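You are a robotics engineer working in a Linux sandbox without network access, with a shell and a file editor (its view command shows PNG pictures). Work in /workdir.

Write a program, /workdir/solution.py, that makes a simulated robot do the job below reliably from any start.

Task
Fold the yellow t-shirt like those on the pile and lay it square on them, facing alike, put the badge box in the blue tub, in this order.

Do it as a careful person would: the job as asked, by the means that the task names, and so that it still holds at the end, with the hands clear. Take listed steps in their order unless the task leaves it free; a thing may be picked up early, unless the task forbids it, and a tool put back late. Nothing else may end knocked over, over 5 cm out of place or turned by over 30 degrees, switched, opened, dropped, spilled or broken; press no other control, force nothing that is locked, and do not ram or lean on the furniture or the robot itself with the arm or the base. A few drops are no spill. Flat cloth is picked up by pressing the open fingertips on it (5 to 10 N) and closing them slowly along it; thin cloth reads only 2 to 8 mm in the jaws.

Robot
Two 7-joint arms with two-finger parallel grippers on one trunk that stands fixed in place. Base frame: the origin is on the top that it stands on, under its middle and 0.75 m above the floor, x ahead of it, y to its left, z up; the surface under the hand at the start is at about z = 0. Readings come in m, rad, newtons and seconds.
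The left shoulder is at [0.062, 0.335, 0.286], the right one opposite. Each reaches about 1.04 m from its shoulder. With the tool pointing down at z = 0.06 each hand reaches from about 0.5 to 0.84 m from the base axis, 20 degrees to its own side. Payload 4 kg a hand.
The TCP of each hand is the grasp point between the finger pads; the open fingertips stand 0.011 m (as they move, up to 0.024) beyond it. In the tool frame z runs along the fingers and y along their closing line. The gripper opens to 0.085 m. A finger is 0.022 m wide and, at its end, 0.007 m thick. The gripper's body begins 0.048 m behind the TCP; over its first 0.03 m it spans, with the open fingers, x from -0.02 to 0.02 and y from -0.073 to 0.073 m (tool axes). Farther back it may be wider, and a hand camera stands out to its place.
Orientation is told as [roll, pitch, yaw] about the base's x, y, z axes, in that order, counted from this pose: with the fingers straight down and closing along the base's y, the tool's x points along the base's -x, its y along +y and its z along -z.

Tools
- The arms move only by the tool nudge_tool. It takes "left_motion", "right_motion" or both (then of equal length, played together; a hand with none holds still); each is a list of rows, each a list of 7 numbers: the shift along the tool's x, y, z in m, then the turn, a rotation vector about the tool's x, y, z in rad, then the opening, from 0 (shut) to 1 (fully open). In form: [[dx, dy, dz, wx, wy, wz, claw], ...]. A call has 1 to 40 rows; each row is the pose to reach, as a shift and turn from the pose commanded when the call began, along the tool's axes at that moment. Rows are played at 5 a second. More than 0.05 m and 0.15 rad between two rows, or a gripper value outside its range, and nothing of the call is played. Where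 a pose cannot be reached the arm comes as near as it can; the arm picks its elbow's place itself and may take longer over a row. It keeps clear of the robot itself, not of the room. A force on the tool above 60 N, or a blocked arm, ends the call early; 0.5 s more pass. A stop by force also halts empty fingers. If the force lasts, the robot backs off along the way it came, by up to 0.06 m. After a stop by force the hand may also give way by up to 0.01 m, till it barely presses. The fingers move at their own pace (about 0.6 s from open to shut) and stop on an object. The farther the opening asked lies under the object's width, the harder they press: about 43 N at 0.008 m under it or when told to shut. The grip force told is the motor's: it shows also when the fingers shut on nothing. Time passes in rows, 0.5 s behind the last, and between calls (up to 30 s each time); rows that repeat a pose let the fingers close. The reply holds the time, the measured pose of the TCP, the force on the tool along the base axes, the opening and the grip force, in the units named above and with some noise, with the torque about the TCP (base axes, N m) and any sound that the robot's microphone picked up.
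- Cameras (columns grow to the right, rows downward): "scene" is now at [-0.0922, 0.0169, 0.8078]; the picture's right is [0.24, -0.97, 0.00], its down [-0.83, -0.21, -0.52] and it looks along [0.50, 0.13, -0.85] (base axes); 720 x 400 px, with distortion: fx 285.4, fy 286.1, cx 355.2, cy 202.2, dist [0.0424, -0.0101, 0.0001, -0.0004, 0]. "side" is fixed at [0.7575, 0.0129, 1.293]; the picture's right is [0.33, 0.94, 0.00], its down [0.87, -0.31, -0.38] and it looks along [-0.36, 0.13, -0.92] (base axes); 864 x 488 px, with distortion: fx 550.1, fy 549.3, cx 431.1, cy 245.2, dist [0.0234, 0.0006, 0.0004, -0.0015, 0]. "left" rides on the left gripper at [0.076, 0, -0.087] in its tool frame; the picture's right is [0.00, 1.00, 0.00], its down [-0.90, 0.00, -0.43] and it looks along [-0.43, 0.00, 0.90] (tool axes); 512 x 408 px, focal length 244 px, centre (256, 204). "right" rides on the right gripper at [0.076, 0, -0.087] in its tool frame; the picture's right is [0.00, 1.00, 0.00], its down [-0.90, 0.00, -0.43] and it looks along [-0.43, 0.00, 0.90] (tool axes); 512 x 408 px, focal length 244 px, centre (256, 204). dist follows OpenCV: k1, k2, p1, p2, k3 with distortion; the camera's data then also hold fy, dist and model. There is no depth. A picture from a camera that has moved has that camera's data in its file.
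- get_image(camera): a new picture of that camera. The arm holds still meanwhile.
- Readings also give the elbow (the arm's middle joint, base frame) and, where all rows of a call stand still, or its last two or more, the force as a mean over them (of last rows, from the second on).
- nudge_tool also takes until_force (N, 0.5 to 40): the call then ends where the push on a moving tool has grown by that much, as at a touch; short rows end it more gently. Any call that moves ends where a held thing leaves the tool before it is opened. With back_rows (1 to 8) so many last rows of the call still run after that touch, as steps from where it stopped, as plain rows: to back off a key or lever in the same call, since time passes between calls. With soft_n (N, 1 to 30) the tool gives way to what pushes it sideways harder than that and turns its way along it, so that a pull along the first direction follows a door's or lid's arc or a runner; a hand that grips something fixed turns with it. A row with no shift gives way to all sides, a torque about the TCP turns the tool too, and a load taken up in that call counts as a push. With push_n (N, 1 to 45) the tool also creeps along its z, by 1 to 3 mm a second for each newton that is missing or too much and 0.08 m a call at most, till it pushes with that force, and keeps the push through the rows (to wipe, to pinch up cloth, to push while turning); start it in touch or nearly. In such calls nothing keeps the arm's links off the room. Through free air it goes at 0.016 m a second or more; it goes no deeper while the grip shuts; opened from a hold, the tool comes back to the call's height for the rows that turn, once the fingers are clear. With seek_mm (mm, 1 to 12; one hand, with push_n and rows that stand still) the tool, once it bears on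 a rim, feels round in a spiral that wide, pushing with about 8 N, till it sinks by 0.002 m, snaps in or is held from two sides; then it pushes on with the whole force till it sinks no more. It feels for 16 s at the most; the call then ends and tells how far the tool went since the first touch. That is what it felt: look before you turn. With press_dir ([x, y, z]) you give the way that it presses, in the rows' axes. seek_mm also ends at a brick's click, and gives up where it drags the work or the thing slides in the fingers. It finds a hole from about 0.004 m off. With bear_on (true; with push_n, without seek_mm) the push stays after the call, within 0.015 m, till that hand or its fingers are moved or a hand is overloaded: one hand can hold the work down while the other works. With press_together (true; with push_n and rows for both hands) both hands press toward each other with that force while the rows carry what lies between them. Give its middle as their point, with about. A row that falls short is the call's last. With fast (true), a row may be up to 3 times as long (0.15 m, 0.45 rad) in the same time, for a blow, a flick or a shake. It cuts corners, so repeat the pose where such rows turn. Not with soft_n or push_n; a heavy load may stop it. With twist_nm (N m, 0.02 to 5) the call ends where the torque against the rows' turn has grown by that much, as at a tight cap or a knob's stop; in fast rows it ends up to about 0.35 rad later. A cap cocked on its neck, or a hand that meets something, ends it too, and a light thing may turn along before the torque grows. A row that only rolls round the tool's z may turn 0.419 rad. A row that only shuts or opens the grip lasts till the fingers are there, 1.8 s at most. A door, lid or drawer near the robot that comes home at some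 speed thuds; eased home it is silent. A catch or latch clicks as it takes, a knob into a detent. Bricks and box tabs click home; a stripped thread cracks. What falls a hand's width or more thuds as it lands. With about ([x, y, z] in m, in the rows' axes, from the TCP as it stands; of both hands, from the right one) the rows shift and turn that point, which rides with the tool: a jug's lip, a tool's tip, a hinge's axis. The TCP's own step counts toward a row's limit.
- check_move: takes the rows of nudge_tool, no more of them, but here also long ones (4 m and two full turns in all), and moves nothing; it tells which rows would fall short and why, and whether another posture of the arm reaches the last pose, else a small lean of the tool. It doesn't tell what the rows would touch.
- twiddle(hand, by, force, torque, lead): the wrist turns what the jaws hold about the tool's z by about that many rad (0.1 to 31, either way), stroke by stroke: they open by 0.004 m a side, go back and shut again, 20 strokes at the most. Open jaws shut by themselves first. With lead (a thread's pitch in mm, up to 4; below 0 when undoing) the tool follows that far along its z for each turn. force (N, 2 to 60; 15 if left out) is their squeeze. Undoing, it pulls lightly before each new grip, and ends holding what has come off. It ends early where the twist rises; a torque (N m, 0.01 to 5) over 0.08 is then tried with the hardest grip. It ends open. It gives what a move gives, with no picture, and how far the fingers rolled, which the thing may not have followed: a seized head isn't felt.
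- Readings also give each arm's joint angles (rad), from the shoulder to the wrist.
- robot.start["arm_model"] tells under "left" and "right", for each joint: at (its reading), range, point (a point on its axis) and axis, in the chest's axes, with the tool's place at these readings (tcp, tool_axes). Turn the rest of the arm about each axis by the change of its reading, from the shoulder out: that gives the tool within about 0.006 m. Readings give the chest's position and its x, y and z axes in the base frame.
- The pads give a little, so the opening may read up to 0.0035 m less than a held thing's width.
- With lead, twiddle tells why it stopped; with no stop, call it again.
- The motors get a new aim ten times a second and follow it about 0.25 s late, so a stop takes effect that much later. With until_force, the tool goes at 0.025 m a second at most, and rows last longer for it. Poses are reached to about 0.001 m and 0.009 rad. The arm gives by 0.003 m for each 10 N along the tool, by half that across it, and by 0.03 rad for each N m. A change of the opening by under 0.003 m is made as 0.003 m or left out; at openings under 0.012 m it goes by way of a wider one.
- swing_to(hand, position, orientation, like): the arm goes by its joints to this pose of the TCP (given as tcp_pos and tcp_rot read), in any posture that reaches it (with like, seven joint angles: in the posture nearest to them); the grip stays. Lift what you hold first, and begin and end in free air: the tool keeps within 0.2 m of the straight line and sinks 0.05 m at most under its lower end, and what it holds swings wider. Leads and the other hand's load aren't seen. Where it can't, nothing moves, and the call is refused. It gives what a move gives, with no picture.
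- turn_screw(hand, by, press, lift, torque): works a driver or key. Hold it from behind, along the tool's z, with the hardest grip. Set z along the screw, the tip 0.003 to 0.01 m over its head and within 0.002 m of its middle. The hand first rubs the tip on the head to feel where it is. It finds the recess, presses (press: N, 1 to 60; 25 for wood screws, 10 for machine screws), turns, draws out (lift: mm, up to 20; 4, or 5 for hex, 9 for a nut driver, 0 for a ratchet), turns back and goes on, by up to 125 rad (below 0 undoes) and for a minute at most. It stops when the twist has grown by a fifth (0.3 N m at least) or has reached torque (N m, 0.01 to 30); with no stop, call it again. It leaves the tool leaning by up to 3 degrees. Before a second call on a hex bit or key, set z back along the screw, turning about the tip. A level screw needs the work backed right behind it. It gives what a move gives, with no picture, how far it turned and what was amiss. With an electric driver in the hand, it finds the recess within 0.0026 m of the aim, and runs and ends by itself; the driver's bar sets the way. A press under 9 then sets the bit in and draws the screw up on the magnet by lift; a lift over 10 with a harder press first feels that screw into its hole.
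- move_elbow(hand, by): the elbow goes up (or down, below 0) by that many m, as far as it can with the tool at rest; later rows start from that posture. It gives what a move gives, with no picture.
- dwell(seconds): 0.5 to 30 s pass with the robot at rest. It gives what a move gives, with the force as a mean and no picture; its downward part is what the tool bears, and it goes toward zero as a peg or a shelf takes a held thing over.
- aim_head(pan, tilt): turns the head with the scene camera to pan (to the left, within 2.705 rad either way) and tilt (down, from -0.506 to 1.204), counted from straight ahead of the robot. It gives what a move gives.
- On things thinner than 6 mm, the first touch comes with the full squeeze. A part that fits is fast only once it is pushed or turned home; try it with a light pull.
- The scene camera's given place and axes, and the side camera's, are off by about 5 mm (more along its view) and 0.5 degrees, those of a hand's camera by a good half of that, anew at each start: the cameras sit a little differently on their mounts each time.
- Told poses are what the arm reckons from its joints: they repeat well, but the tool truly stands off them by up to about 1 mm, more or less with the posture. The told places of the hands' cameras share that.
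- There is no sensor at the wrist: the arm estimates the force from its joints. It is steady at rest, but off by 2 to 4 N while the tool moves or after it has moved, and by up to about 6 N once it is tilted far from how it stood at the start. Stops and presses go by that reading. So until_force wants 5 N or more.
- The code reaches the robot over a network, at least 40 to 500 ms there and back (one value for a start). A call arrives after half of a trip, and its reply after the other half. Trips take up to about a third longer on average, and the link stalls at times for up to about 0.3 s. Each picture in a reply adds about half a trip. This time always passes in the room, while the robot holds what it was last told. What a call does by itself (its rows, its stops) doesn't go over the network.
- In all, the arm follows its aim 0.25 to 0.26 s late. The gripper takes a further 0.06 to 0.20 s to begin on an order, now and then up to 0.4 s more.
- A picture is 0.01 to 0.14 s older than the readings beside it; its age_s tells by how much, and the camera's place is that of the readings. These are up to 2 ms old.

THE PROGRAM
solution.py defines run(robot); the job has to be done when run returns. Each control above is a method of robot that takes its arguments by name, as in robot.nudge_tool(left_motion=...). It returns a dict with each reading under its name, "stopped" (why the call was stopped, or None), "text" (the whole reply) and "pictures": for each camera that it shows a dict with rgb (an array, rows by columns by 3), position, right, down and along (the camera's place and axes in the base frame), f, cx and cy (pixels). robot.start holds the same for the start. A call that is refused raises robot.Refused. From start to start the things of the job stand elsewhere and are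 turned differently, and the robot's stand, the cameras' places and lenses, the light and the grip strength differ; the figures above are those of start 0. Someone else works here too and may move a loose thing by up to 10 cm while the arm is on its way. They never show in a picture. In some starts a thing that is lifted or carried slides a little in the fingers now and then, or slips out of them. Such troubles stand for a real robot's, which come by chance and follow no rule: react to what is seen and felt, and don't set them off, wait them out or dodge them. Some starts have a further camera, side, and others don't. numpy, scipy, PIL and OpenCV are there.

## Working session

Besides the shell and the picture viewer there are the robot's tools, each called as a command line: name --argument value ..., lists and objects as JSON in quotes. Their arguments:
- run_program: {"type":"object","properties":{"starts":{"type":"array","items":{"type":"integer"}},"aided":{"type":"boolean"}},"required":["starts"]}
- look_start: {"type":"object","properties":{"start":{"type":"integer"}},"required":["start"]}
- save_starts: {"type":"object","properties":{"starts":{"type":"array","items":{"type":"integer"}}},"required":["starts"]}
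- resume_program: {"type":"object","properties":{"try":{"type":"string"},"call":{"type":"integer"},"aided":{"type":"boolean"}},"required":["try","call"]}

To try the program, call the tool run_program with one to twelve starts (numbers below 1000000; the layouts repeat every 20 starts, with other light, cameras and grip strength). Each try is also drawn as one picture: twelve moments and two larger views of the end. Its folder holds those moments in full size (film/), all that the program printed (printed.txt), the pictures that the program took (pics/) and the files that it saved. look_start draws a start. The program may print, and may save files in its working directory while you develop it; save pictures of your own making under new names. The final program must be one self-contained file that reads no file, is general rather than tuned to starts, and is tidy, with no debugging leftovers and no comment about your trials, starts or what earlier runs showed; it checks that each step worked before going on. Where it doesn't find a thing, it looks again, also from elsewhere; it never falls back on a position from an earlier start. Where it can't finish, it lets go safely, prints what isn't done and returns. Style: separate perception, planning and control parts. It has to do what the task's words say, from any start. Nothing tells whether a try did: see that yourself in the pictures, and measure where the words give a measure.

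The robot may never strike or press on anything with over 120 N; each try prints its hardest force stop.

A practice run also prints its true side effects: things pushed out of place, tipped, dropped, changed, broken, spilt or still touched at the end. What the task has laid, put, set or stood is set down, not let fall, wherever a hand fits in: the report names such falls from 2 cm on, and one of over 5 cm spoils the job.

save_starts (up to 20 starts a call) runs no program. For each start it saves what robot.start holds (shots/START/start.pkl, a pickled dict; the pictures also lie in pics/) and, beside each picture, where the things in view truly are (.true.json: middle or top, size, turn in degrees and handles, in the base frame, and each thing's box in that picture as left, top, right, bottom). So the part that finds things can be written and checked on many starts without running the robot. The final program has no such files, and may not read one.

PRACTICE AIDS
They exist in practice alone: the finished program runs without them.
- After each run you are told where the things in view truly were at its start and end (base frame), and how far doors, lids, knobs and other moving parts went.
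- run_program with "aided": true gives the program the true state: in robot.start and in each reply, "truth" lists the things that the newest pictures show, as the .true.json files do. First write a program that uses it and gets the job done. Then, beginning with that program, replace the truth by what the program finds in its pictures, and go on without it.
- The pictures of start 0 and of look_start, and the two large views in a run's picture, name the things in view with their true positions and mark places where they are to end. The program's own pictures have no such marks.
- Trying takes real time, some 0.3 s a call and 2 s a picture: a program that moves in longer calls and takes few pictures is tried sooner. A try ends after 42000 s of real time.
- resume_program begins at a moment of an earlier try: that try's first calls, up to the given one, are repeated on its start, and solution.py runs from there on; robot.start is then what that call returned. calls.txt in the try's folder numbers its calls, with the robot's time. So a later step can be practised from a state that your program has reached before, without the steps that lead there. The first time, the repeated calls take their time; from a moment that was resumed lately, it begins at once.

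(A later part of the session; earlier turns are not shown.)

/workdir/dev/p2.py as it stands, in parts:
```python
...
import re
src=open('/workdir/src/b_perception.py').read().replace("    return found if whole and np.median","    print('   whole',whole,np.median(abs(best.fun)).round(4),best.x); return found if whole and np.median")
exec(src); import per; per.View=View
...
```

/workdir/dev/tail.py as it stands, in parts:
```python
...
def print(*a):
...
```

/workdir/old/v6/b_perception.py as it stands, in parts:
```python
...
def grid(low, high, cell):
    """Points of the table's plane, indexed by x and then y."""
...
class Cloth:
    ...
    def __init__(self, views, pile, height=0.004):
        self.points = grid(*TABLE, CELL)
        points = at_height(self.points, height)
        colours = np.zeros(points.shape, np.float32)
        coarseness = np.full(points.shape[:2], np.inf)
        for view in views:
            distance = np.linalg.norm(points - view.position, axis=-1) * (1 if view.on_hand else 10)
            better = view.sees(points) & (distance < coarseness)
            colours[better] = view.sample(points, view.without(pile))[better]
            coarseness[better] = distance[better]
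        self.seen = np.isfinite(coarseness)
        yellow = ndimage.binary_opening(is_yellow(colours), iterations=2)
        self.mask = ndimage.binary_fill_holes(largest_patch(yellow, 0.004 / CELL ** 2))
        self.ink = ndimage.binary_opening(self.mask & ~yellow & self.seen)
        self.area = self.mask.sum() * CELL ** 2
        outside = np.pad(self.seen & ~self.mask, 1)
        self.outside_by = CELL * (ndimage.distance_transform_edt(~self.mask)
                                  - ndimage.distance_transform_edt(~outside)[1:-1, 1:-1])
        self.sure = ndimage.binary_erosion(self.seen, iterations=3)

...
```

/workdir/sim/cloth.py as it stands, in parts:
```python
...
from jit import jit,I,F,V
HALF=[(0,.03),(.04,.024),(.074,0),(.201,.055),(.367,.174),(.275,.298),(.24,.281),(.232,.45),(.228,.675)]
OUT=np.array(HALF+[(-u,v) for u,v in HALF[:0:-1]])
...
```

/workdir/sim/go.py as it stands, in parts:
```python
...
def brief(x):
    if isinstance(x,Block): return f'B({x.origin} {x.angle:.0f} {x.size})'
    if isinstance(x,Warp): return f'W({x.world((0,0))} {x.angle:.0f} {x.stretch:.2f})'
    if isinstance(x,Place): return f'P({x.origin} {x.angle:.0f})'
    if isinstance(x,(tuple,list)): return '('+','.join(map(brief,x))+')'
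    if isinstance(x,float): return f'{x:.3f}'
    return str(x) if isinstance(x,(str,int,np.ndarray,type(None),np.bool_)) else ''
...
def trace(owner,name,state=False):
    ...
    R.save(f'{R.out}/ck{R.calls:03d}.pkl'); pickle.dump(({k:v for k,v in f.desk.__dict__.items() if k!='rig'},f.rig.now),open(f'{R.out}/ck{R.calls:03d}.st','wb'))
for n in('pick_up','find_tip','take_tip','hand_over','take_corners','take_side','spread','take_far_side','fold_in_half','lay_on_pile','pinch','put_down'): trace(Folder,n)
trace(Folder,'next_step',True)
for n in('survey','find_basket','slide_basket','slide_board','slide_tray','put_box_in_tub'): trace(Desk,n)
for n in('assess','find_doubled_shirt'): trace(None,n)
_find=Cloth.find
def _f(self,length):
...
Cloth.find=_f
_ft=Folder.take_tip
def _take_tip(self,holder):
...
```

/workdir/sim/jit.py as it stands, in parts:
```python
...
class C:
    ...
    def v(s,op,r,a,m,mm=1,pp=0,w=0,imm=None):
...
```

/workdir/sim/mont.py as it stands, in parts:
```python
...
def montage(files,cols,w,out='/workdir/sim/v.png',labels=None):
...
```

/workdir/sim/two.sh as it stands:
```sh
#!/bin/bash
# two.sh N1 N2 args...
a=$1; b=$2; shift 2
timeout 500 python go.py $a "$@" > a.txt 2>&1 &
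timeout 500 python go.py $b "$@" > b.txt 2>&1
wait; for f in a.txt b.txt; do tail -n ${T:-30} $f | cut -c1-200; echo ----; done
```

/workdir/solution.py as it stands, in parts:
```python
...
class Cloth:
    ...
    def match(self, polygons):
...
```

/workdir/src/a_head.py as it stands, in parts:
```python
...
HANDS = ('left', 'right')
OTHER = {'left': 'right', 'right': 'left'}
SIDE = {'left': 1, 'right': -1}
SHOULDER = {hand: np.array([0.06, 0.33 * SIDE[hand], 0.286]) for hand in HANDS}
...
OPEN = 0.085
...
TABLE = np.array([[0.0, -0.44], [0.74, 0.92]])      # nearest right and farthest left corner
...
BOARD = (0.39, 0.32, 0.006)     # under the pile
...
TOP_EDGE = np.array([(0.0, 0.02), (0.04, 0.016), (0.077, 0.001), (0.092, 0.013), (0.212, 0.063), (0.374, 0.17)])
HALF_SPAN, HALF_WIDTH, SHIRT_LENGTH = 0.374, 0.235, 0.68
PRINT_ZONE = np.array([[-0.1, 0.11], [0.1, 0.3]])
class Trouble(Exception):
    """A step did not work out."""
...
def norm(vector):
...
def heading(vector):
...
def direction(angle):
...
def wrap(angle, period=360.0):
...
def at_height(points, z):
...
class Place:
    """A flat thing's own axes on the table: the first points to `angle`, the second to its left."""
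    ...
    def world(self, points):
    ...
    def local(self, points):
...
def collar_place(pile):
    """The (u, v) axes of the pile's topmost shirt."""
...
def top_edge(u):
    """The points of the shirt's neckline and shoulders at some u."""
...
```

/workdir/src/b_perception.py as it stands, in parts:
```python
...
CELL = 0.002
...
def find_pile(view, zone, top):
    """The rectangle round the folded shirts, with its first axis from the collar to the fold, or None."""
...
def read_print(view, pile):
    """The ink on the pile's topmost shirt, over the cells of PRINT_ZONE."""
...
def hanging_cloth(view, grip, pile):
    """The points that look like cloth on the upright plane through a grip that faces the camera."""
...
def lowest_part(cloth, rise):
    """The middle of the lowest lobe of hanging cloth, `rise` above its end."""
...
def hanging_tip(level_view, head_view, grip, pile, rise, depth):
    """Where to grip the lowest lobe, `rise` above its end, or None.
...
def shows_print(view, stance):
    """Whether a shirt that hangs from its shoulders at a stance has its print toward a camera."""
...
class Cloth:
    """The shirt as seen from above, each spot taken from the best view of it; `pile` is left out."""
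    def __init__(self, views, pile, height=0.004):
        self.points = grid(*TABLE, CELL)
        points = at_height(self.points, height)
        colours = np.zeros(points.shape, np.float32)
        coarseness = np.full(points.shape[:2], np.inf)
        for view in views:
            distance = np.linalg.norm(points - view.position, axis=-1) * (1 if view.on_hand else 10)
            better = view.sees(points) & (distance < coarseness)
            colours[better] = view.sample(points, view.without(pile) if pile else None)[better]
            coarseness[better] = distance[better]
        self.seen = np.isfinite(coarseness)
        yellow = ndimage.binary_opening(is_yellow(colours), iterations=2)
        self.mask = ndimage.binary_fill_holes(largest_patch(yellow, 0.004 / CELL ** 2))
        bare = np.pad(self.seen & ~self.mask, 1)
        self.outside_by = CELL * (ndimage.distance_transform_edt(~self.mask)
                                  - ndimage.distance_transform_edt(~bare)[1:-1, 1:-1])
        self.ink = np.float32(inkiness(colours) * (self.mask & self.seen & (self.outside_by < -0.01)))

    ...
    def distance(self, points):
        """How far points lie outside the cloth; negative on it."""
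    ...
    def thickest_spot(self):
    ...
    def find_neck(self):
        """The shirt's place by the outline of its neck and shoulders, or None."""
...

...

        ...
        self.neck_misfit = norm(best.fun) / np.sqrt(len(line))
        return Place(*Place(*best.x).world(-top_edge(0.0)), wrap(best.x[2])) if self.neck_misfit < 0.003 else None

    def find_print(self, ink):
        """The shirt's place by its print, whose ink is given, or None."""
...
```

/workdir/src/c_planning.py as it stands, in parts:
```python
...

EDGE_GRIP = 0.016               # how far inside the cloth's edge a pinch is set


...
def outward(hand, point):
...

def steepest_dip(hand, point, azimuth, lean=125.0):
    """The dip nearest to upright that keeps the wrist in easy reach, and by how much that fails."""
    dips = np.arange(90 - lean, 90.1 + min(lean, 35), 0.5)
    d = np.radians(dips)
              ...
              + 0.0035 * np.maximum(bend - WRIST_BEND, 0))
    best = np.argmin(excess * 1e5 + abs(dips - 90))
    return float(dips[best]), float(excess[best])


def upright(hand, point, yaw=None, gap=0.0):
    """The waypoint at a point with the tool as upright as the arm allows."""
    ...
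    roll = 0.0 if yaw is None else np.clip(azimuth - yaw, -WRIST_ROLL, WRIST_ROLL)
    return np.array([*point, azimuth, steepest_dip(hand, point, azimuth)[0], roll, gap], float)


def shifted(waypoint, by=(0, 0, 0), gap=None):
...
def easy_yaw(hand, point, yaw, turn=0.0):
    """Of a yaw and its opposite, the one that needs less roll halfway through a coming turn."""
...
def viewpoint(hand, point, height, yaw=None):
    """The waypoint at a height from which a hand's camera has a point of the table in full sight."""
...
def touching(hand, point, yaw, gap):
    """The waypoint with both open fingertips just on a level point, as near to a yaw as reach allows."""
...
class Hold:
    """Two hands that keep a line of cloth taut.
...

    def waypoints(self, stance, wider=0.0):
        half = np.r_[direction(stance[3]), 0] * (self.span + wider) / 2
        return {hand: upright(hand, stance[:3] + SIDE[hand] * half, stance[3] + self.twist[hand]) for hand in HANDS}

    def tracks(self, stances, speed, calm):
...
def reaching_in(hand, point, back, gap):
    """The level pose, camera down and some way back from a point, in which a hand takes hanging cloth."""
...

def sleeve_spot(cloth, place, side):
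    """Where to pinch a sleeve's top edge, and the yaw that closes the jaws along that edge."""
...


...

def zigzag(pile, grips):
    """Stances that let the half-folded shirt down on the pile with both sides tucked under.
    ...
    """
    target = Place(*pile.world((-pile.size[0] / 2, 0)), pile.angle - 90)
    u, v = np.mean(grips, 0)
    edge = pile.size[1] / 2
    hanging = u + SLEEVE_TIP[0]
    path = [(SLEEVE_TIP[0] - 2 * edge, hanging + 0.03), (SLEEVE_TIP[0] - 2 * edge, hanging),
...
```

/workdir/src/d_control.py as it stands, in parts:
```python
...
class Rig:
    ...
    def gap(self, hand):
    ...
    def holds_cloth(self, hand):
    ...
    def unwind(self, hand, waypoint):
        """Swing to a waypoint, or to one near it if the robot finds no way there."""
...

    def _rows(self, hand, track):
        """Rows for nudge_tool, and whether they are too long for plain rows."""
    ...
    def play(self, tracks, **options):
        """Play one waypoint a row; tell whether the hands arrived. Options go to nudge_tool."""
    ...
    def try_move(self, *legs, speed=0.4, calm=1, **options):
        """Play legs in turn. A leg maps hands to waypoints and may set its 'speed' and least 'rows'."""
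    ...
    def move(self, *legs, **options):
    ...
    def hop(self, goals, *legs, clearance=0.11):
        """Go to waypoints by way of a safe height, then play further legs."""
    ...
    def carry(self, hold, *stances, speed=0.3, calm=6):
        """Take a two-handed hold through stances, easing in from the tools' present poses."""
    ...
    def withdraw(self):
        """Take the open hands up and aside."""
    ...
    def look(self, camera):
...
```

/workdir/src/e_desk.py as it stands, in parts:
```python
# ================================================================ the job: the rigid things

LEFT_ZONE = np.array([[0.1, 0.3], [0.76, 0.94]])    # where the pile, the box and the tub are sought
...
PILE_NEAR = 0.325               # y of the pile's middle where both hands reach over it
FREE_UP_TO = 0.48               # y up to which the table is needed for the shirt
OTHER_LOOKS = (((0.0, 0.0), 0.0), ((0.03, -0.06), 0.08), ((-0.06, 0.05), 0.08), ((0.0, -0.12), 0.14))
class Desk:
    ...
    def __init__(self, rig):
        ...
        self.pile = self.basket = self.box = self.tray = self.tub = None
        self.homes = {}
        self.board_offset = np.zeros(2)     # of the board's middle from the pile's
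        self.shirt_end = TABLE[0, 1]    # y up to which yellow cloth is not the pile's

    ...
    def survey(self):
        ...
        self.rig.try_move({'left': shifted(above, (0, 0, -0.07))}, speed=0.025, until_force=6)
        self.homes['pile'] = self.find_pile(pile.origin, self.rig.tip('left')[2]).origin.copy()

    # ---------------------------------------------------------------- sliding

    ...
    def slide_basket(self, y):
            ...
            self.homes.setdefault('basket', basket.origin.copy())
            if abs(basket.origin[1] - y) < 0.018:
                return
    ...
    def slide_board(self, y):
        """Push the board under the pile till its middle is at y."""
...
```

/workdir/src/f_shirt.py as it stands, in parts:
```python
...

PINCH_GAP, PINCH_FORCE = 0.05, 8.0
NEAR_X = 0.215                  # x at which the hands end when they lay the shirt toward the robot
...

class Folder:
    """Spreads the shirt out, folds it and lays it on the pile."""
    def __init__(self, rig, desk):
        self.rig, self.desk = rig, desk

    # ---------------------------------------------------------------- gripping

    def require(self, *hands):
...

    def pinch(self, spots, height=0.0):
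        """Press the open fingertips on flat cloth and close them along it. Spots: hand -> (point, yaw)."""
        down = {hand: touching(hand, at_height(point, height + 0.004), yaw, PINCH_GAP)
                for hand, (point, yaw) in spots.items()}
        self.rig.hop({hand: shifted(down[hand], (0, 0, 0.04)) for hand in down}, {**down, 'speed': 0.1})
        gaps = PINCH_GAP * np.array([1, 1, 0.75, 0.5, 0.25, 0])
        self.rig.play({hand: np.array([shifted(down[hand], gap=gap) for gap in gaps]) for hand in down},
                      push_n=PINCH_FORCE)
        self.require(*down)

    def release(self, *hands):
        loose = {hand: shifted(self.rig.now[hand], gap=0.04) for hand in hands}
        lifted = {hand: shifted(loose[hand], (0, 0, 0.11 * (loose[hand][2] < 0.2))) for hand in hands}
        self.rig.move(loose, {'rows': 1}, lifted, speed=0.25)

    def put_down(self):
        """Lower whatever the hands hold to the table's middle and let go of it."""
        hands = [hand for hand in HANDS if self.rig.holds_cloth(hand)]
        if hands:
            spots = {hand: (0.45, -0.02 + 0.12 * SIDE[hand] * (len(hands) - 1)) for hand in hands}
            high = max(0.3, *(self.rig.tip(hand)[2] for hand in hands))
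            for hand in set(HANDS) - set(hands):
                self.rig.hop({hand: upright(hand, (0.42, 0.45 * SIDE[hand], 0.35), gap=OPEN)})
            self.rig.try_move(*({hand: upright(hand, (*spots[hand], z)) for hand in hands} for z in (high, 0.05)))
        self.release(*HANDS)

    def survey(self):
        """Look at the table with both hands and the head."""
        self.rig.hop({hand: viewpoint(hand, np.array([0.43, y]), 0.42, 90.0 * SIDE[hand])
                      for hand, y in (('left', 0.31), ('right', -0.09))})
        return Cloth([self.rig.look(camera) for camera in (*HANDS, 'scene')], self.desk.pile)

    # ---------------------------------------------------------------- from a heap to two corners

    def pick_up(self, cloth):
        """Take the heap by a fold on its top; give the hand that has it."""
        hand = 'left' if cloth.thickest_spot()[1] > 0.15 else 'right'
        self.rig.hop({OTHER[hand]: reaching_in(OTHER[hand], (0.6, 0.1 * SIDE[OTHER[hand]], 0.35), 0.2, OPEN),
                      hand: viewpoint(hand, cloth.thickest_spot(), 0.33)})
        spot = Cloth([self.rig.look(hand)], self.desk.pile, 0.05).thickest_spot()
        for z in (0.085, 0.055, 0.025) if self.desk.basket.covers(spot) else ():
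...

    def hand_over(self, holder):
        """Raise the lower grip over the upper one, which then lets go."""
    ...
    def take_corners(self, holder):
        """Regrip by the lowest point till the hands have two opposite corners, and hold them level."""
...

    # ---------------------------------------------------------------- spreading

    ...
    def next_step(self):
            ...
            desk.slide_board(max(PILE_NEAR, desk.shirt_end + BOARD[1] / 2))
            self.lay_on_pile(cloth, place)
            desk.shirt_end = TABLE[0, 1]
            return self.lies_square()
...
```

```bash
cd /workdir; python - <<'EOF'
s=open('src/b_perception.py').read()
s=s.replace('self.neck_misfit < 0.003 ','self.neck_misfit < 0.0035 ')
s=s.rstrip('\n')+'''


def fold_misfits(cloth, place, length):
    """By how much the cloth reaches beyond the line of the cross fold, on both sides of the chest."""
    return np.array([place.local(cloth.edge(place.world((u, length)), place.axes[1], 0.1))[1] - length
                     for u in (-0.12, 0.12)])


def assess(cloth, place, pile):
    """How a shirt with its print up lies: 'halved', 'flat' or 'crumpled'."""
    length = pile.size[0]
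    chest = place.world(grid((-0.165, 0.08), (0.17, length - 0.03), 0.01))
    if (cloth.distance(chest) < 0).mean() < 0.98:
        return 'crumpled'
    beyond = fold_misfits(cloth, place, length)
    if abs(beyond).max() < 0.025 and abs(wrap(place.angle)) < 25:
        return 'halved'
    return 'flat' if beyond.min() > 0.09 and abs(wrap(place.angle - 90, 180)) < 30 else 'crumpled'


'''
open('src/b_perception.py','w').write(s)

s=open('src/c_planning.py').read()
s=s.replace('''EDGE_GRIP = 0.016               # how far inside the cloth's edge a pinch is set
''','''PINCH_GAP = 0.045
EDGE_GRIP = 0.018               # how far inside the cloth's edge a finger's middle is set
ARMS_APART = 0.2                # between a wrist and the other arm, seen from above
''')
s=s.replace('''def steepest_dip(hand, point, azimuth, lean=125.0):
    """The dip nearest to upright that keeps the wrist in easy reach, and by how much that fails."""
''','''def steepest_dip(hand, point, azimuth, lean=125.0, partner=None):
    """The dip nearest to upright that keeps the wrist in easy reach, and by how much that fails.

    With `partner`, the place of the other hand, the wrist also keeps clear of that arm.
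    """
''')
s=s.replace('''    best = np.argmin(excess * 1e5''','''    if partner is not None:
        arm = np.linspace(SHOULDER[OTHER[hand]], partner, 30) - SHOULDER[hand]
        excess += 0.3 * np.maximum(ARMS_APART - np.linalg.norm((wrists[:, None] - arm)[..., :2], axis=-1).min(1), 0)
    best = np.argmin(excess * 1e5''')
s=s.replace('def upright(hand, point, yaw=None, gap=0.0):','def upright(hand, point, yaw=None, gap=0.0, partner=None):').replace('steepest_dip(hand, point, azimuth)[0], roll, gap]','steepest_dip(hand, point, azimuth, partner=partner)[0], roll, gap]')
s=s.replace('''    def waypoints(self, stance, wider=0.0):
        half = np.r_[direction(stance[3]), 0] * (self.span + wider) / 2
        return {hand: upright(hand, stance[:3] + SIDE[hand] * half, stance[3] + self.twist[hand]) for hand in HANDS}
''','''    def waypoints(self, stance):
        tips = {hand: stance[:3] + np.r_[direction(stance[3]), 0] * SIDE[hand] * self.span / 2 for hand in HANDS}
        return {hand: upright(hand, tips[hand], stance[3] + self.twist[hand], 0.0, tips[OTHER[hand]]) for hand in HANDS}
''')
a=s.index('def sleeve_spot('); b=s.index('def zigzag(')
s=s[:a]+'''def shoulder_spots(cloth, place):
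    """Where to pinch the shoulders: as far apart as their edges lie flat and free."""
    spots = []
    for side in (1, -1):
        edge = top_edge(side * np.arange(0.1, 0.255, 0.005))
        flat = edge[np.cumprod(abs(cloth.distance(place.world(edge))) < 0.01) > 0]
        u = side * max(abs(flat[:, 0]).max(initial=0) - 0.035, 0.11)
        spots.append(cloth.edge(place.world(top_edge(u)), -place.axes[1], 0.02)
                     + (EDGE_GRIP + PINCH_GAP / 2) * place.axes[1])
    return spots


def seam_spots(cloth, place, v):
    """Where to pinch the side seams at some v."""
    return [cloth.edge(place.world((side * HALF_WIDTH, v)), side * place.axes[0], 0.09) - side * EDGE_GRIP * place.axes[0]
            for side in (1, -1)]


def fold_line_pinches(spots, goal):
    """For each hand its spot and yaw, to gather a ridge along the line between two spots.

    `goal` is the heading that the hold is going to have.
    """
    right, left = sorted(spots, key=lambda spot: spot[1])
    line = heading(left - right)
    return {hand: (spot, easy_yaw(hand, spot, line, goal - line)) for hand, spot in (('left', left), ('right', right))}


'''+s[b:]
s=s.replace('''    target = Place(*pile.world((-pile.size[0] / 2, 0)), pile.angle - 90)
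''','''    target = collar_place(pile)
''').replace('SLEEVE_TIP[0]','HALF_SPAN')
open('src/c_planning.py','w').write(s)

s=open('src/d_control.py').read()
s=s.replace('''    def _rows(self, hand, track):''','''    def settle(self, goals):
        """Go to waypoints with empty hands, and straighten an arm that has wound itself up."""
        self.hop(goals)
        for hand, waypoint in goals.items():
            joints = self.state[hand + '_joint angles']
            if joints[1] < -0.1 or max(abs(joints[2]), abs(joints[4])) > 1.3:
                self.unwind(hand, waypoint)
                self.hop({hand: waypoint})

    def _rows(self, hand, track):''')
open('src/d_control.py','w').write(s)

s=open('src/e_desk.py').read()
s=s.replace('FREE_UP_TO = 0.48 ','FREE_UP_TO = 0.40 ').replace('''        self.homes = {}
''','''        self.homes = {}
        self.ink = None                 # the print on the pile's topmost shirt
''')
s=s.replace('''        self.homes['pile'] = self.find_pile(pile.origin, self.rig.tip('left')[2]).origin.copy()
''','''        self.homes['pile'] = self.find_pile(pile.origin, self.rig.tip('left')[2]).origin.copy()
        self.ink = read_print(self.rig.look('left'), self.pile)
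''').replace('abs(basket.origin[1] - y) < 0.018','abs(basket.origin[1] - y) < 0.022')
open('src/e_desk.py','w').write(s)

s=open('src/f_shirt.py').read()
a=s.index('PINCH_GAP, PINCH_FORCE'); b=s.index('class Folder')
s=s[:a]+'''PINCH_FORCE = 8.0
DIAGONAL = 0.68                 # a shirt that hangs this long is held by a corner
LOWEST_REACH = 0.18             # z under which a level hand's camera would meet the basket
TIP_GUESSES = ((0.022, 0.01), (0.035, 0.06), (0.035, -0.035), (0.05, 0.03))     # rise and depth
SPREAD_Y = 0.12                 # y of the flat shirt's middle
FOLD_X, COLLAR_Y = 0.48, -0.21  # where the halved shirt's collar is laid
GRIP_U, GRIP_V = 0.003, 0.10
FOLDED_HEIGHT = 0.025


'''+s[b:]
a=s.index('    def pinch('); b=s.index('    def hand_over(')
s=s[:a]+'''    def pinch(self, spots, height=0.0):
        """Press the open fingertips on flat cloth and close them along it. Spots: hand -> (point, yaw)."""
        down = {hand: touching(hand, at_height(point, height + 0.004), yaw, PINCH_GAP)
                for hand, (point, yaw) in spots.items()}
        self.rig.hop({hand: shifted(down[hand], (0, 0, 0.04)) for hand in down}, {**down, 'speed': 0.1})
        gaps = PINCH_GAP * np.array([1, 1, 0.5, 0])
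        self.rig.play({hand: np.array([shifted(down[hand], gap=gap) for gap in gaps]) for hand in down},
                      push_n=PINCH_FORCE)
        self.require(*down)

    def release(self, *hands):
        loose = {hand: shifted(self.rig.now[hand], gap=min(self.rig.gap(hand) + 0.035, OPEN)) for hand in hands}
        lifted = {hand: shifted(loose[hand], (0, 0, 0.11 * (loose[hand][2] < 0.2))) for hand in hands}
        self.rig.try_move(loose, {'rows': 1}, lifted, speed=0.25)

    def put_down(self):
        """Lower whatever the hands hold to the table's middle and let go of it."""
        hands = [hand for hand in HANDS if self.rig.holds_cloth(hand)]
        if hands:
            spots = {hand: (0.45, -0.02 + 0.12 * SIDE[hand] * (len(hands) - 1)) for hand in hands}
            high = max(0.4, *(self.rig.tip(hand)[2] for hand in hands))
            for hand in set(HANDS) - set(hands):
                self.release(hand)
                self.rig.try_move({hand: upright(hand, (0.42, 0.45 * SIDE[hand], 0.35), gap=OPEN)})
            self.rig.try_move(*({hand: upright(hand, (*spots[hand], z)) for hand in hands} for z in (high, 0.05)))
        self.release(*HANDS)

    # ---------------------------------------------------------------- looking

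    def survey(self):
        """Look at the table with both hands and the head."""
        self.rig.settle({hand: viewpoint(hand, np.array([0.43, y]), 0.42, 90.0 * SIDE[hand])
                         for hand, y in (('left', 0.31), ('right', -0.07))})
        return Cloth([self.rig.look(camera) for camera in (*HANDS, 'scene')], self.desk.pile)

    def look_closely(self, place):
        """See the shirt from its neck to its cross fold in one picture; give it and its place anew."""
        middle = place.world((0, 0.22))
        yaw = easy_yaw('right', middle, place.angle + 90)
        self.rig.hop({'left': upright('left', (0.42, 0.55, 0.42), gap=OPEN), 'right': viewpoint('right', middle, 0.4, yaw)})
        cloth = Cloth([self.rig.look('right')], self.desk.pile)
        return cloth, cloth.find_print(self.desk.ink)

    # ---------------------------------------------------------------- from a heap to two corners

    def pick_up(self, cloth, floor=0.0):
        """Take the heap by a fold on its top; give the hand that has it."""
        rig = self.rig
        hand = 'left' if cloth.thickest_spot()[1] > 0.15 else 'right'
        rig.hop({OTHER[hand]: reaching_in(OTHER[hand], (0.6, 0.1 * SIDE[OTHER[hand]], 0.35), 0.2, OPEN),
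                 hand: viewpoint(hand, cloth.thickest_spot(), 0.33)})
        spot = Cloth([rig.look(hand)], None if floor else self.desk.pile, floor + 0.05).thickest_spot()
        for z in (0.085, 0.055, 0.03) if cloth.area < 0.12 else ():
            down = upright(hand, at_height(spot, floor + z), gap=0.06)
            rig.try_move({hand: shifted(down, (0, 0, 0.08))}, {hand: down}, {hand: shifted(down, gap=0)}, speed=0.3)
            if rig.holds_cloth(hand):
                return hand
        self.pinch({hand: (spot, outward(hand, spot))}, floor)
        return hand

    def find_tip(self, holder, rise, depth):
        """Bring the free hand's camera level with the lowest lobe; give its place once it is still."""
        rig, taker, last = self.rig, OTHER[holder], None
        for _ in range(8):
            self.require(holder)
            head = rig.look('scene')
            hanging = hanging_cloth(head, rig.tip(holder), self.desk.pile)
            if not len(hanging):
                continue
            rough = lowest_part(hanging, 0.02)
            height = max(rough[2] + 0.02, LOWEST_REACH)
            if abs(height - rig.tip(taker)[2]) > 0.07:
                rig.move({taker: reaching_in(taker, at_height(rig.tip(holder), height), 0.17, OPEN)})
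                continue
            tip = hanging_tip(rig.look(taker), head, rig.tip(holder), self.desk.pile, rise, depth)
            if tip is not None and last is not None and norm(tip - last) < 0.025:
                return (tip + last) / 2
            last = tip
        if last is None:
            raise Trouble('the end of the hanging shirt is not to be seen')
        return last

    def take_tip(self, holder):
        """Grip the lowest lobe of the hanging shirt with the free hand."""
        rig, taker = self.rig, OTHER[holder]
        for rise, depth in TIP_GUESSES:
            tip = self.find_tip(holder, rise, depth)
            there = reaching_in(taker, tip, -0.02, OPEN)
            rig.move({taker: reaching_in(taker, tip, 0.08, OPEN)}, {taker: there, 'speed': 0.2},
                     {taker: shifted(there, gap=0)})
            if rig.holds_cloth(taker):
                return
            rig.move({taker: reaching_in(taker, at_height(rig.tip(holder), tip[2]), 0.17, OPEN)})
        raise Trouble('the end of the hanging shirt cannot be gripped')

'''+s[b:]
a=s.index('    # ---------------------------------------------------------------- spreading'); b=s.index('# ================================================================ the job\n')
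s=s[:a]+'''    def lay_doubled(self, cloth):
        """Take the heap by two corners and lay it doubled along that diagonal, which bares the shoulders."""
        self.take_corners(self.pick_up(cloth))
        self.rig.carry(Hold(self.rig.now), (0.73, 0.155, 0.5, 90), (0.215, 0.155, 0.015, 90), calm=3)
        self.release(*HANDS)

    # ---------------------------------------------------------------- spreading and folding

    def spread(self, cloth, place):
        """Lift the shirt by its shoulders and lay it out in the direction that brings the print up."""
        rig = self.rig
        self.pinch(fold_line_pinches(shoulder_spots(cloth, place), 90))
        hold = Hold(rig.now)
        x, start, _, line = hold.stance
        y = SPREAD_Y + (hold.stance[:2] - place.origin) @ direction(line)
        rig.carry(hold, (max(x, 0.48), (start + y) / 2, 0.3, (line + 90) / 2), (0.62, y, 0.64, 90), (0.78, y, 0.61, 90))
        self.require(*HANDS)
        if shows_print(rig.look('scene'), hold.stance):
            path = ((0.48, 0.6), (0.33, 0.47), (0.775, 0.025), (0.79, 0.01))
        else:
            path = ((0.77, 0.51), (0.265, 0.025), (0.25, 0.01))
        rig.carry(hold, *((x, y, z, 90) for x, z in path), calm=3)
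        self.release(*HANDS)

    def fold_in_half(self, cloth, place):
        """Lift the shirt by both side seams, turn its chest to the right and lay it down chest up."""
        rig, length = self.rig, self.desk.pile.size[0]
        goal = 180.0 if place.axes[1][0] > 0 else 0.0
        self.pinch(fold_line_pinches(seam_spots(cloth, place, length), goal))
        hold = Hold(rig.now)
        x, y, _, line = hold.stance
        high, end = length + 0.02, COLLAR_Y + length
        rig.carry(hold, (x, y, 0.2, line), (x, y, high, line), (FOLD_X, -0.05, high, goal),
                  (FOLD_X, COLLAR_Y - 0.015, high - 0.015, goal))
        self.require(*HANDS)
        rig.carry(hold, (FOLD_X, end - 0.03, 0.025, goal), (FOLD_X, end - 0.015, 0.01, goal), speed=0.25, calm=3)
        self.release(*HANDS)

    def lay_on_pile(self, cloth, place):
        """Pinch both layers along one side fold and let the shirt down on the pile in a zigzag."""
        rig, pile = self.rig, self.desk.pile
        u = pile.size[1] / 2 + GRIP_U
        fold = pile.size[0] + fold_misfits(cloth, place, pile.size[0])[1]
        grips = np.array([(u, GRIP_V), (u, fold - 0.025)])
        self.pinch(fold_line_pinches(place.world(grips), pile.angle))
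        hold = Hold(rig.now)
        x, y, _, line = hold.stance
        stances = zigzag(pile, grips)
        rig.carry(hold, (x - 0.05, y, 0.2, line), (x - 0.12, y, stances[0][2], line), stances[0], speed=0.25)
        self.require(*HANDS)
        rig.carry(hold, *stances[1:], speed=0.2, calm=2)
        self.release(*HANDS)

    # ---------------------------------------------------------------- the whole fold

    def lies_square(self):
        before = self.desk.pile
        self.rig.withdraw()
        after = self.desk.find_pile(before.origin, before.top + FOLDED_HEIGHT)
        self.desk.board_offset = before.origin - after.origin
        return True

    def next_step(self):
        """Do what the shirt, as it lies, needs next; tell whether it is then on the pile."""
        desk, state = self.desk, 'crumpled'
        whole = self.survey()
        if not whole.area:
            raise Trouble('the shirt is not to be seen')
        place = whole.find_print(desk.ink)
        if place:
            cloth, place = self.look_closely(place)
            state = assess(cloth, place, desk.pile) if place else state
        if state == 'halved' and self.may_try('lay on pile'):
            desk.shirt_end = whole.points[whole.mask][:, 1].max() + 0.012
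            desk.slide_board(max(PILE_NEAR, desk.shirt_end + BOARD[1] / 2))
            desk.shirt_end = TABLE[0, 1]
            self.lay_on_pile(*self.look_closely(place))
            return self.lies_square()
        if abs(desk.pile.origin[1] - desk.homes['pile'][1]) > 0.03:
            desk.slide_board(desk.homes['pile'][1])
        neck = whole.find_neck()
        if state == 'flat' and self.may_try('halve'):
            self.fold_in_half(cloth, place)
        elif neck and self.may_try('spread'):
            self.spread(whole, neck)
        else:
            self.tried.clear()
            self.lay_doubled(whole)
        return False

    def may_try(self, step):
        """Allow each step three times since the shirt was last shaken out."""
        self.tried.append(step)
        return self.tried.count(step) <= 3

    def fold(self):
        for _ in range(16):
            try:
                if self.next_step():
                    return
            except Trouble as trouble:
                print(f'Trying again: {trouble}.')
                self.put_down()
        raise Trouble('the shirt could not be folded')


'''+s[b:]
s=s.replace('''        self.rig, self.desk = rig, desk
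''','''        self.rig, self.desk = rig, desk
        self.tried = []
''')
open('src/f_shirt.py','w').write(s)
s=open('src/b_perception.py').read()
s=s.replace('''        bare = np.pad(''','''        self.area = self.mask.sum() * CELL ** 2
        bare = np.pad(''')
open('src/b_perception.py','w').write(s)
EOF
sed -n 1,53p sim/render.py | cut -c1-330
```

```text
import numpy as np,cv2
from jit import jit,I,F,V
import cloth as C
MV=20000; MT=30000
SV=V(MV); SA=V(MV); ST=I(MT*3); SM=F(MT); PX=V(900*700); ZB=F(900*700); RC=I(4); EYE=C.EYE
@jit
def raster():
    w=RC[0]; h=RC[1]
    for t in range(RC[2]):
        k=t*3; a=SV[ST[k]]; b=SV[ST[k+1]]; c=SV[ST[k+2]]
        if min(Z(a),min(Z(b),Z(c)))<=0.0: continue
        lo=min(a,min(b,c)); hi=max(a,max(b,c)); b=b-a; c=c-a; d=X(b)*Y(c)-Y(b)*X(c)
        if abs(d)<1e-6: continue
        p=SA[ST[k]]; q=SA[ST[k+1]]-p; r=SA[ST[k+2]]-p; m=SM[t]
        if m==1.0 and d<0.0: m=2.0
        d=1.0/d
        for y in range(max(0,int(Y(lo))),min(h,int(Y(hi))+1)):
            fy=float(y)-Y(a)
            for x in range(max(0,int(X(lo))),min(w,int(X(hi))+1)):
                fx=float(x)-X(a); u=(fx*Y(c)-fy*X(c))*d; v=(X(b)*fy-Y(b)*fx)*d
                if min(min(u,v),1.0-u-v)>=-1e-4:
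                    z=Z(a)+u*Z(b)+v*Z(c); j=y*w+x
                    if z>ZB[j]: ZB[j]=z; PX[j]=(p+q*u+r*v)/z+EYE[3]*m
YEL=np.array([150,108,22.])
def texture():
    T=np.tile(YEL,(700,1600,1)).astype(np.uint8); dark=tuple(map(float,YEL*.6))
    for o in(400,1200):
        pl=lambda P:cv2.polylines(T,[np.int32(np.array(P)*1000+[o,0])],False,dark,2)
        for s in(1,-1): pl([(s*.201,.055),(s*.205,.2),(s*.24,.281)]); pl([(s*.355,.165),(s*.263,.29)])
        pl([(-.23,.66),(.23,.66)])
    cv2.ellipse(T,(400,0),(92,95),0,0,180,dark,2); cv2.ellipse(T,(400,0),(72,75),0,0,180,dark,2)
    ink=(62,45,62); cv2.putText(T,'Hallo!',(332,185),2,1.5,ink,7)
    for k in range(4): cv2.putText(T,'B',(334+k*34,228),2,1.3,ink,5)
    for k,c in enumerate([(30,25,20),(150,25,15),(175,170,160)]): cv2.rectangle(T,(335+k*43,243),(378+k*43,254),c,-1)
    return T
TEX=texture()
COL=np.array([[0,0,0],[0,0,0],[0,0,0],[150,148,148],[16,15,15],[95,95,95],[150,115,80],[165,25,25],[15,55,125],[95,93,90],[168,160,166],[25,25,30],YEL*.85],np.float32)
_th=np.arange(10)*np.pi/5; _ring=np.array([(-1,.01),(-.7,.7),(0,1),(0,1),(.7,.7),(1,.01)])
_ct=np.array([t for i in range(5) for j in range(10) for t in((i*10+j,i*10+(j+1)%10,i*10+10+j),(i*10+10+j,i*10+(j+1)%10,i*10+10+(j+1)%10))])
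def capsule(a,b,r):
    d=b-a+1e-9; d/=np.linalg.norm(d); u=np.cross(d,[.3,.5,.81]); u/=np.linalg.norm(u); v=np.cross(d,u)
    n=(_ring[:,0,None,None]*d+_ring[:,1,None,None]*(np.cos(_th)[:,None]*u+np.sin(_th)[:,None]*v)).reshape(-1,3)
    return np.repeat([a,b],30,0)+r*n,n,_ct
def box(c,R,s):
    P=[];Nn=[];T=[]
    for k in range(3):
        for g in(1,-1):
            i,j=(k+1)%3,(k+2)%3; o=len(P)
            for a,b in((-1,-1),(1,-1),(1,1),(-1,1)): P.append(c+R[:,k]*g*s[k]+R[:,i]*a*s[i]+R[:,j]*b*s[j]); Nn.append(R[:,k]*g)
            T+=[(o,o+1,o+2),(o,o+2,o+3)]
    return np.array(P),np.array(Nn),np.array(T)
LIGHT=np.array([-.3,.25,.92])
def render(cam,size,parts,rng=None):
```

```bash
cd /workdir/sim; python - <<'EOF'
s=open('cloth.py').read()
s=s.replace("HALF=[(0,.03),(.04,.024),(.074,0),(.201,.055),(.367,.174),(.275,.298),(.24,.281),(.232,.45),(.228,.675)]","HALF=[(0,.02),(.04,.016),(.077,0),(.092,.013),(.212,.063),(.374,.17),(.29,.305),(.242,.29),(.234,.45),(.228,.68)]")
open('cloth.py','w').write(s)
s=open('render.py').read()
s=s.replace("(332,185)","(332,197)").replace("(334+k*34,228)","(334+k*34,238)").replace("(335+k*43,243),(378+k*43,254)","(335+k*43,252),(378+k*43,263)")
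open('render.py','w').write(s)
s=open('go.py').read()
s=s.replace("    if isinstance(x,Warp): return f'W({x.world((0,0))} {x.angle:.0f} {x.stretch:.2f})'\n","")
s=s.replace("'take_corners','take_side','spread','take_far_side',","'take_corners','lay_doubled','spread',").replace("for n in('assess','find_doubled_shirt'): trace(None,n)","for n in('assess','shows_print'): trace(None,n)")
a=s.index('_find=Cloth.find'); b=s.index('_ft=Folder.take_tip')
s=s[:a]+'''def _wrapfind(name,attr):
    fn=getattr(Cloth,name)
    def f(self,*a):
        pl=fn(self,*a)
        if not QUIET[0]: print(f'   {name} {getattr(self,attr,9):.4f} {brief(pl)} area {self.area:.3f}')
        return pl
    setattr(Cloth,name,f)
_wrapfind('find_neck','neck_misfit'); _wrapfind('find_print','print_misfit')
'''+s[b:]
open('go.py','w').write(s)
s=open('../src/f_shirt.py').read()
s=s.replace('''            self.lay_on_pile(*self.look_closely(place))
''','''            self.lay_on_pile(cloth, place)
''')
open('../src/f_shirt.py','w').write(s)
EOF
rm -rf heaps o; T=60 ./two.sh 0 1
```

```text
   find_neck 0.0067 None area 0.186
[156] t=253/159 pinch None {'right': [0.06, 0.41]}
[156] t=253/159 pick_up right {'right': [0.06, 0.41]}
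[161] t=259/164 find_tip [ 0.586 -0.045  0.398] {'right': [0.06, 0.4]}
[162] t=263/168 take_tip None {'left': [-0.36, 0.19], 'right': [0.06, 0.4]}
[164] t=269/174 hand_over None {'left': [-0.36, 0.19]}
[168] t=270/175 find_tip [0.655 0.065 0.224] {'left': [-0.36, 0.19]}
[174] t=275/181 find_tip [0.614 0.131 0.258] {'left': [-0.36, 0.19]}
[175] t=278/184 take_tip None {'left': [-0.36, 0.19], 'right': [0.21, 0.58]}
[176] t=282/188 take_corners None {'left': [-0.36, 0.19], 'right': [0.21, 0.58]}
[178] t=288/193 lay_doubled None {}
[178] t=288/193 next_step False {}
   find_print 1.0000 None area 0.108
   find_neck 0.0020 P([0.402 0.157] 92) area 0.108
[184] t=296/196 pinch None {'left': [-0.24, 0.19], 'right': [0.05, 0.4]}
[186] t=301/201 shows_print False
[188] t=307/207 spread None {}
[188] t=307/207 next_step False {}
   find_print 1.0000 None area 0.055
   find_neck 0.0048 None area 0.055
[197] t=321/213 pick_up left {'left': [-0.05, 0.09]}
[204] t=328/221 find_tip [0.594 0.093 0.265] {'left': [-0.05, 0.09]}
[205] t=331/224 take_tip None {'left': [-0.05, 0.09], 'right': [0.17, 0.67]}
[207] t=339/231 hand_over None {'right': [0.17, 0.67]}
[211] t=340/232 find_tip [ 0.556 -0.112  0.257] {'right': [0.18, 0.66]}
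[217] t=345/237 find_tip [ 0.548 -0.137  0.275] {'right': [0.18, 0.66]}
[218] t=348/240 take_tip None {'left': [-0.12, 0.05], 'right': [0.18, 0.66]}
[219] t=352/244 take_corners None {'left': [-0.12, 0.05], 'right': [0.18, 0.66]}
[221] t=358/250 lay_doubled None {}
[221] t=358/250 next_step False {}
   find_print 0.9272 None area 0.085
   find_neck 0.0061 None area 0.085
[232] t=374/261 pinch None {'left': [0.17, 0.17]}
[232] t=374/261 pick_up left {'left': [0.17, 0.17]}
[239] t=381/269 find_tip [0.618 0.117 0.26 ] {'left': [0.17, 0.17]}
[240] t=384/272 take_tip None {'left': [0.17, 0.17], 'right': [-0.22, 0.64]}
[242] t=391/279 hand_over None {'right': [-0.22, 0.64]}
[248] t=393/281 find_tip [ 0.628 -0.078  0.234] {'right': [-0.22, 0.64]}
[249] t=396/284 take_tip None {'left': [0.24, 0.08], 'right': [-0.22, 0.64]}
[250] t=400/288 take_corners None {'left': [0.24, 0.08], 'right': [-0.22, 0.64]}
[252] t=405/293 lay_doubled None {}
[252] t=405/293 next_step False {}
   find_print 1.0000 None area 0.198
   find_neck 0.0057 None area 0.198
[260] t=414/295 pinch None {'right': [-0.02, 0.36]}
[260] t=414/295 pick_up right {'right': [-0.02, 0.36]}
[267] t=421/302 find_tip [ 0.667 -0.071  0.308] {'right': [-0.15, 0.24]}
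[273] t=426/307 find_tip [ 0.647 -0.121  0.324] {'right': [-0.15, 0.24]}
[279] t=432/313 find_tip [ 0.636 -0.099  0.319] {'right': [-0.15, 0.24]}
[285] t=437/318 find_tip [ 0.633 -0.096  0.333] {'right': [-0.15, 0.24]}
[287] t=441 take_tip TROUBLE the end of the hanging shirt cannot be gripped
[287] t=441 take_corners TROUBLE the end of the hanging shirt cannot be gripped
[287] t=441 lay_doubled TROUBLE the end of the hanging shirt cannot be gripped
[287] t=441 next_step TROUBLE the end of the hanging shirt cannot be gripped
Trying again: the end of the hanging shirt cannot be gripped.
left q [-1.  -0.4 -0.4  0.4 -2.5  0.3 -2.4] [0.5 1.2 0.5 2.4 0.3 1.8 0.9] steps [(0.56, 219, 4), (0.5, 250, 4), (0.5, 90, 4), (0.35, 32, 6)]
right q [-0.6 -0.2 -0.4  0.4 -2.4  0.2 -2.2] [1.  1.3 1.2 2.4 0.3 2.  1.6] steps [(0.58, 193, 5), (0.56, 50, 4), (0.55, 176, 4), (0.54, 132, 4)]
RESULT x 0.075 0.279 y -0.908 -0.702 size [0.204 0.206] neck [ 0.163 -0.742] top 0.859
{'basket': [0.0, -0.242, 0.0], 'board': [0.0, 0.0, 0.0], 'pile': [0.0, 0.0, 0.0], 'box': [0.0, 0.0, 0.0], 'tub': [0.0, 0.0, 0.0], 'tray': [0.0, 0.0, 0.0]}
wall 171 sim 441 awake 322
----
[268] t=433/300 assess crumpled
   find_neck 0.0064 None area 0.171
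[272] t=440/302 pinch None {'right': [0.01, 0.43]}
[272] t=440/302 pick_up right {'right': [0.01, 0.43]}
[279] t=447/310 find_tip [ 0.649 -0.068  0.465] {'right': [0.01, 0.44]}
[280] t=450/313 take_tip None {'left': [-0.29, 0.12], 'right': [0.01, 0.44]}
[282] t=457/319 hand_over None {'left': [-0.29, 0.12]}
[288] t=458/321 find_tip [0.583 0.085 0.249] {'left': [-0.29, 0.12]}
[289] t=461/324 take_tip None {'left': [-0.29, 0.12], 'right': [0.21, 0.63]}
[290] t=465/328 take_corners None {'left': [-0.29, 0.12], 'right': [0.21, 0.63]}
[292] t=471/334 lay_doubled None {}
[292] t=471/334 next_step False {}
   find_print 0.7866 None area 0.098
   find_neck 0.0070 None area 0.098
[301] t=483/345 pick_up left {'left': [-0.18, 0.22]}
[308] t=491/353 find_tip [0.576 0.102 0.295] {'left': [-0.17, 0.23]}
[309] t=494/356 take_tip None {'left': [-0.17, 0.23], 'right': [0.21, 0.65]}
[311] t=501/363 hand_over None {'right': [0.21, 0.65]}
[317] t=502/364 find_tip [ 0.628 -0.081  0.24 ] {'right': [0.2, 0.65]}
[318] t=505/367 take_tip None {'left': [-0.35, 0.19], 'right': [0.2, 0.65]}
[319] t=509/371 take_corners None {'left': [-0.35, 0.19], 'right': [0.2, 0.65]}
[321] t=515/377 lay_doubled None {}
[321] t=515/377 next_step False {}
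   find_print 0.0305 P([0.564 0.357] 129) area 0.244
   find_print 0.0249 P([0.565 0.357] 129) area 0.229
[327] t=520/377 assess crumpled
   find_neck 0.0014 P([0.562 0.354] 128) area 0.244
[329] t=525/379 pinch None {'left': [-0.22, 0.1], 'right': [0.22, 0.11]}
[331] t=531/384 shows_print True
[333] t=538/391 spread None {}
[333] t=538/391 next_step False {}
   find_print 0.4074 P([0.474 0.115] -88) area 0.178
   find_print 0.4155 P([0.474 0.118] -89) area 0.165
[339] t=544/391 assess crumpled
   find_neck 0.0063 None area 0.178
[343] t=551/394 pinch None {'right': [0.07, 0.4]}
[343] t=551/394 pick_up right {'right': [0.07, 0.4]}
[350] t=558/401 find_tip [ 0.687 -0.135  0.41 ] {'right': [0.08, 0.4]}
[356] t=564/407 find_tip [ 0.669 -0.11   0.442] {'right': [0.08, 0.4]}
[357] t=567/410 take_tip None {'left': [-0.27, 0.12], 'right': [0.08, 0.4]}
[359] t=574/416 hand_over None {'left': [-0.27, 0.12]}
[363] t=575/418 find_tip [0.642 0.071 0.252] {'left': [-0.27, 0.12]}
[364] t=578/421 take_tip None {'left': [-0.27, 0.12], 'right': [0.2, 0.66]}
[365] t=582/425 take_corners None {'left': [-0.27, 0.12], 'right': [0.2, 0.66]}
[367] t=587/430 lay_doubled None {}
[367] t=587/430 next_step False {}
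   find_print 0.0156 P([0.469 0.409] 141) area 0.216
   find_print 0.0114 P([0.47  0.409] 141) area 0.197
[373] t=593/432 assess crumpled
   find_neck 0.0015 P([0.471 0.406] 141) area 0.216
[375] t=598/435 pinch None {'left': [-0.22, 0.11], 'right': [0.22, 0.11]}
[377] t=604/440 shows_print True
[379] t=611/447 spread None {}
[379] t=611/447 next_step False {}
Giving up: the shirt could not be folded. Not done: fold the shirt onto the pile, put the moved things back, put the badge box in the tub, take the hands away.
left q [-1.  -0.2 -0.5  0.4 -2.5  0.2 -2.6] [0.3 1.2 0.6 2.4 0.5 1.8 1.7] steps [(0.56, 154, 4), (0.5, 319, 4), (0.5, 90, 4), (0.36, 32, 6)]
right q [-0.5 -0.2 -0.4  0.3 -2.4  0.3 -2.2] [1.1 1.3 1.3 2.4 0.6 2.  1.6] steps [(0.62, 67, 5), (0.6, 130, 4), (0.53, 290, 4), (0.53, 248, 4)]
RESULT x -0.059 0.408 y -0.917 -0.342 size [0.467 0.575] neck [ 0.352 -0.616] top 0.03
{'basket': [0.0, -0.278, 0.0], 'board': [0.0, 0.0, 0.0], 'pile': [0.0, 0.0, 0.0], 'box': [0.0, 0.0, 0.0], 'tub': [0.0, 0.0, 0.0], 'tray': [0.0, 0.0, 0.0]}
wall 241 sim 611 awake 447
----
```

```bash
cd /workdir/sim; grep -n "lay_doubled\|spread\|assess\|find_neck\|!!\|fold_in\|shows" a.txt | cut -c1-150 | head -40; echo; grep -n "lay_doubled\|spread\|assess\|find_neck\|!!\|fold_in\|shows" b.txt | cut -c1-150| head -50; python - <<'EOF'
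import re,glob,cv2,mont
ims=[];labs=[]
for n,f in((0,'a.txt'),(1,'b.txt')):
    for l in open(f):
        m=re.match(r'\[(\d+)\].* (lay_doubled|spread|fold_in_half|lay_on_pile) None',l)
        if m: ims.append(cv2.imread(sorted(glob.glob(f'o/{n}/f{int(m[1]):03d}_*.jpg'))[-1])[360:,90:450].copy()); labs.append(f'{n}:{m[1]} {m[2]}')
mont.montage(ims,6,320,labels=labs)
EOF
```

```text
3:!! [25] t=41.2 hand touches basket 14
7:   find_neck 0.0059 None area 0.026
15:[52] t=87/43 lay_doubled None {}
19:[58] t=92/43 assess crumpled
20:   find_neck 0.0010 P([0.512 0.385] 134) area 0.237
22:[62] t=103/51 shows_print True
23:[64] t=110/58 spread None {}
27:[70] t=116/60 assess crumpled
28:   find_neck 0.0061 None area 0.190
37:[92] t=153/93 lay_doubled None {}
40:   find_neck 0.0013 P([ 0.524 -0.087] 46) area 0.216
42:[100] t=166/101 shows_print False
43:[102] t=171/106 spread None {}
47:[108] t=177/106 assess crumpled
48:   find_neck 0.0039 None area 0.217
57:[134] t=217/141 lay_doubled None {}
61:[140] t=222/141 assess crumpled
62:   find_neck 0.0014 P([0.51  0.369] 133) area 0.217
64:[144] t=233/149 shows_print True
65:[146] t=240/156 spread None {}
69:[152] t=246/156 assess crumpled
70:   find_neck 0.0067 None area 0.186
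80:[178] t=288/193 lay_doubled None {}
83:   find_neck 0.0020 P([0.402 0.157] 92) area 0.108
85:[186] t=301/201 shows_print False
86:[188] t=307/207 spread None {}
89:   find_neck 0.0048 None area 0.055
98:[221] t=358/250 lay_doubled None {}
101:   find_neck 0.0061 None area 0.085
110:[252] t=405/293 lay_doubled None {}
113:   find_neck 0.0057 None area 0.198
122:[287] t=441 lay_doubled TROUBLE the end of the hanging shirt cannot be gripped

3:!! [25] t=41.2 hand touches basket 13
7:   find_neck 0.0057 None area 0.032
15:[50] t=86/42 lay_doubled None {}
19:[56] t=91/42 assess crumpled
20:   find_neck 0.0013 P([0.497 0.395] 139) area 0.215
22:[60] t=102/50 shows_print True
23:[62] t=109/57 spread None {}
26:   find_neck 0.0065 None area 0.163
35:[92] t=151/91 lay_doubled None {}
39:[98] t=157/93 assess crumpled
40:   find_neck 0.0013 P([ 0.495 -0.119] 44) area 0.227
42:[102] t=168/101 shows_print True
43:[104] t=175/108 spread None {}
47:[110] t=181/108 assess crumpled
48:   find_neck 0.0059 None area 0.191
57:[132] t=219/141 lay_doubled None {}
60:   find_neck 0.0045 None area 0.198
69:[156] t=258/176 lay_doubled None {}
73:[162] t=263/177 assess crumpled
74:   find_neck 0.0015 P([0.519 0.353] 133) area 0.239
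76:[166] t=274/185 shows_print True
77:[168] t=281/192 spread None {}
81:[174] t=287/192 assess crumpled
82:   find_neck 0.0046 None area 0.194
91:[196] t=325/225 lay_doubled None {}
95:[202] t=330/225 assess crumpled
96:   find_neck 0.0013 P([0.555 0.366] 131) area 0.256
98:[206] t=341/233 shows_print True
99:[208] t=348/239 spread None {}
103:[214] t=354/239 assess crumpled
104:   find_neck 0.0065 None area 0.193
115:[250] t=403/284 lay_doubled None {}
119:[256] t=409/285 assess crumpled
120:   find_neck 0.0016 P([0.456 0.423] 133) area 0.198
122:[260] t=420/293 shows_print True
123:[262] t=427/300 spread None {}
127:[268] t=433/300 assess crumpled
128:   find_neck 0.0064 None area 0.171
137:[292] t=471/334 lay_doubled None {}
140:   find_neck 0.0070 None area 0.098
148:[321] t=515/377 lay_doubled None {}
152:[327] t=520/377 assess crumpled
153:   find_neck 0.0014 P([0.562 0.354] 128) area 0.244
155:[331] t=531/384 shows_print True
156:[333] t=538/391 spread None {}
160:[339] t=544/391 assess crumpled
161:   find_neck 0.0063 None area 0.178
171:[367] t=587/430 lay_doubled None {}
175:[373] t=593/432 assess crumpled
176:   find_neck 0.0015 P([0.471 0.406] 141) area 0.216
```

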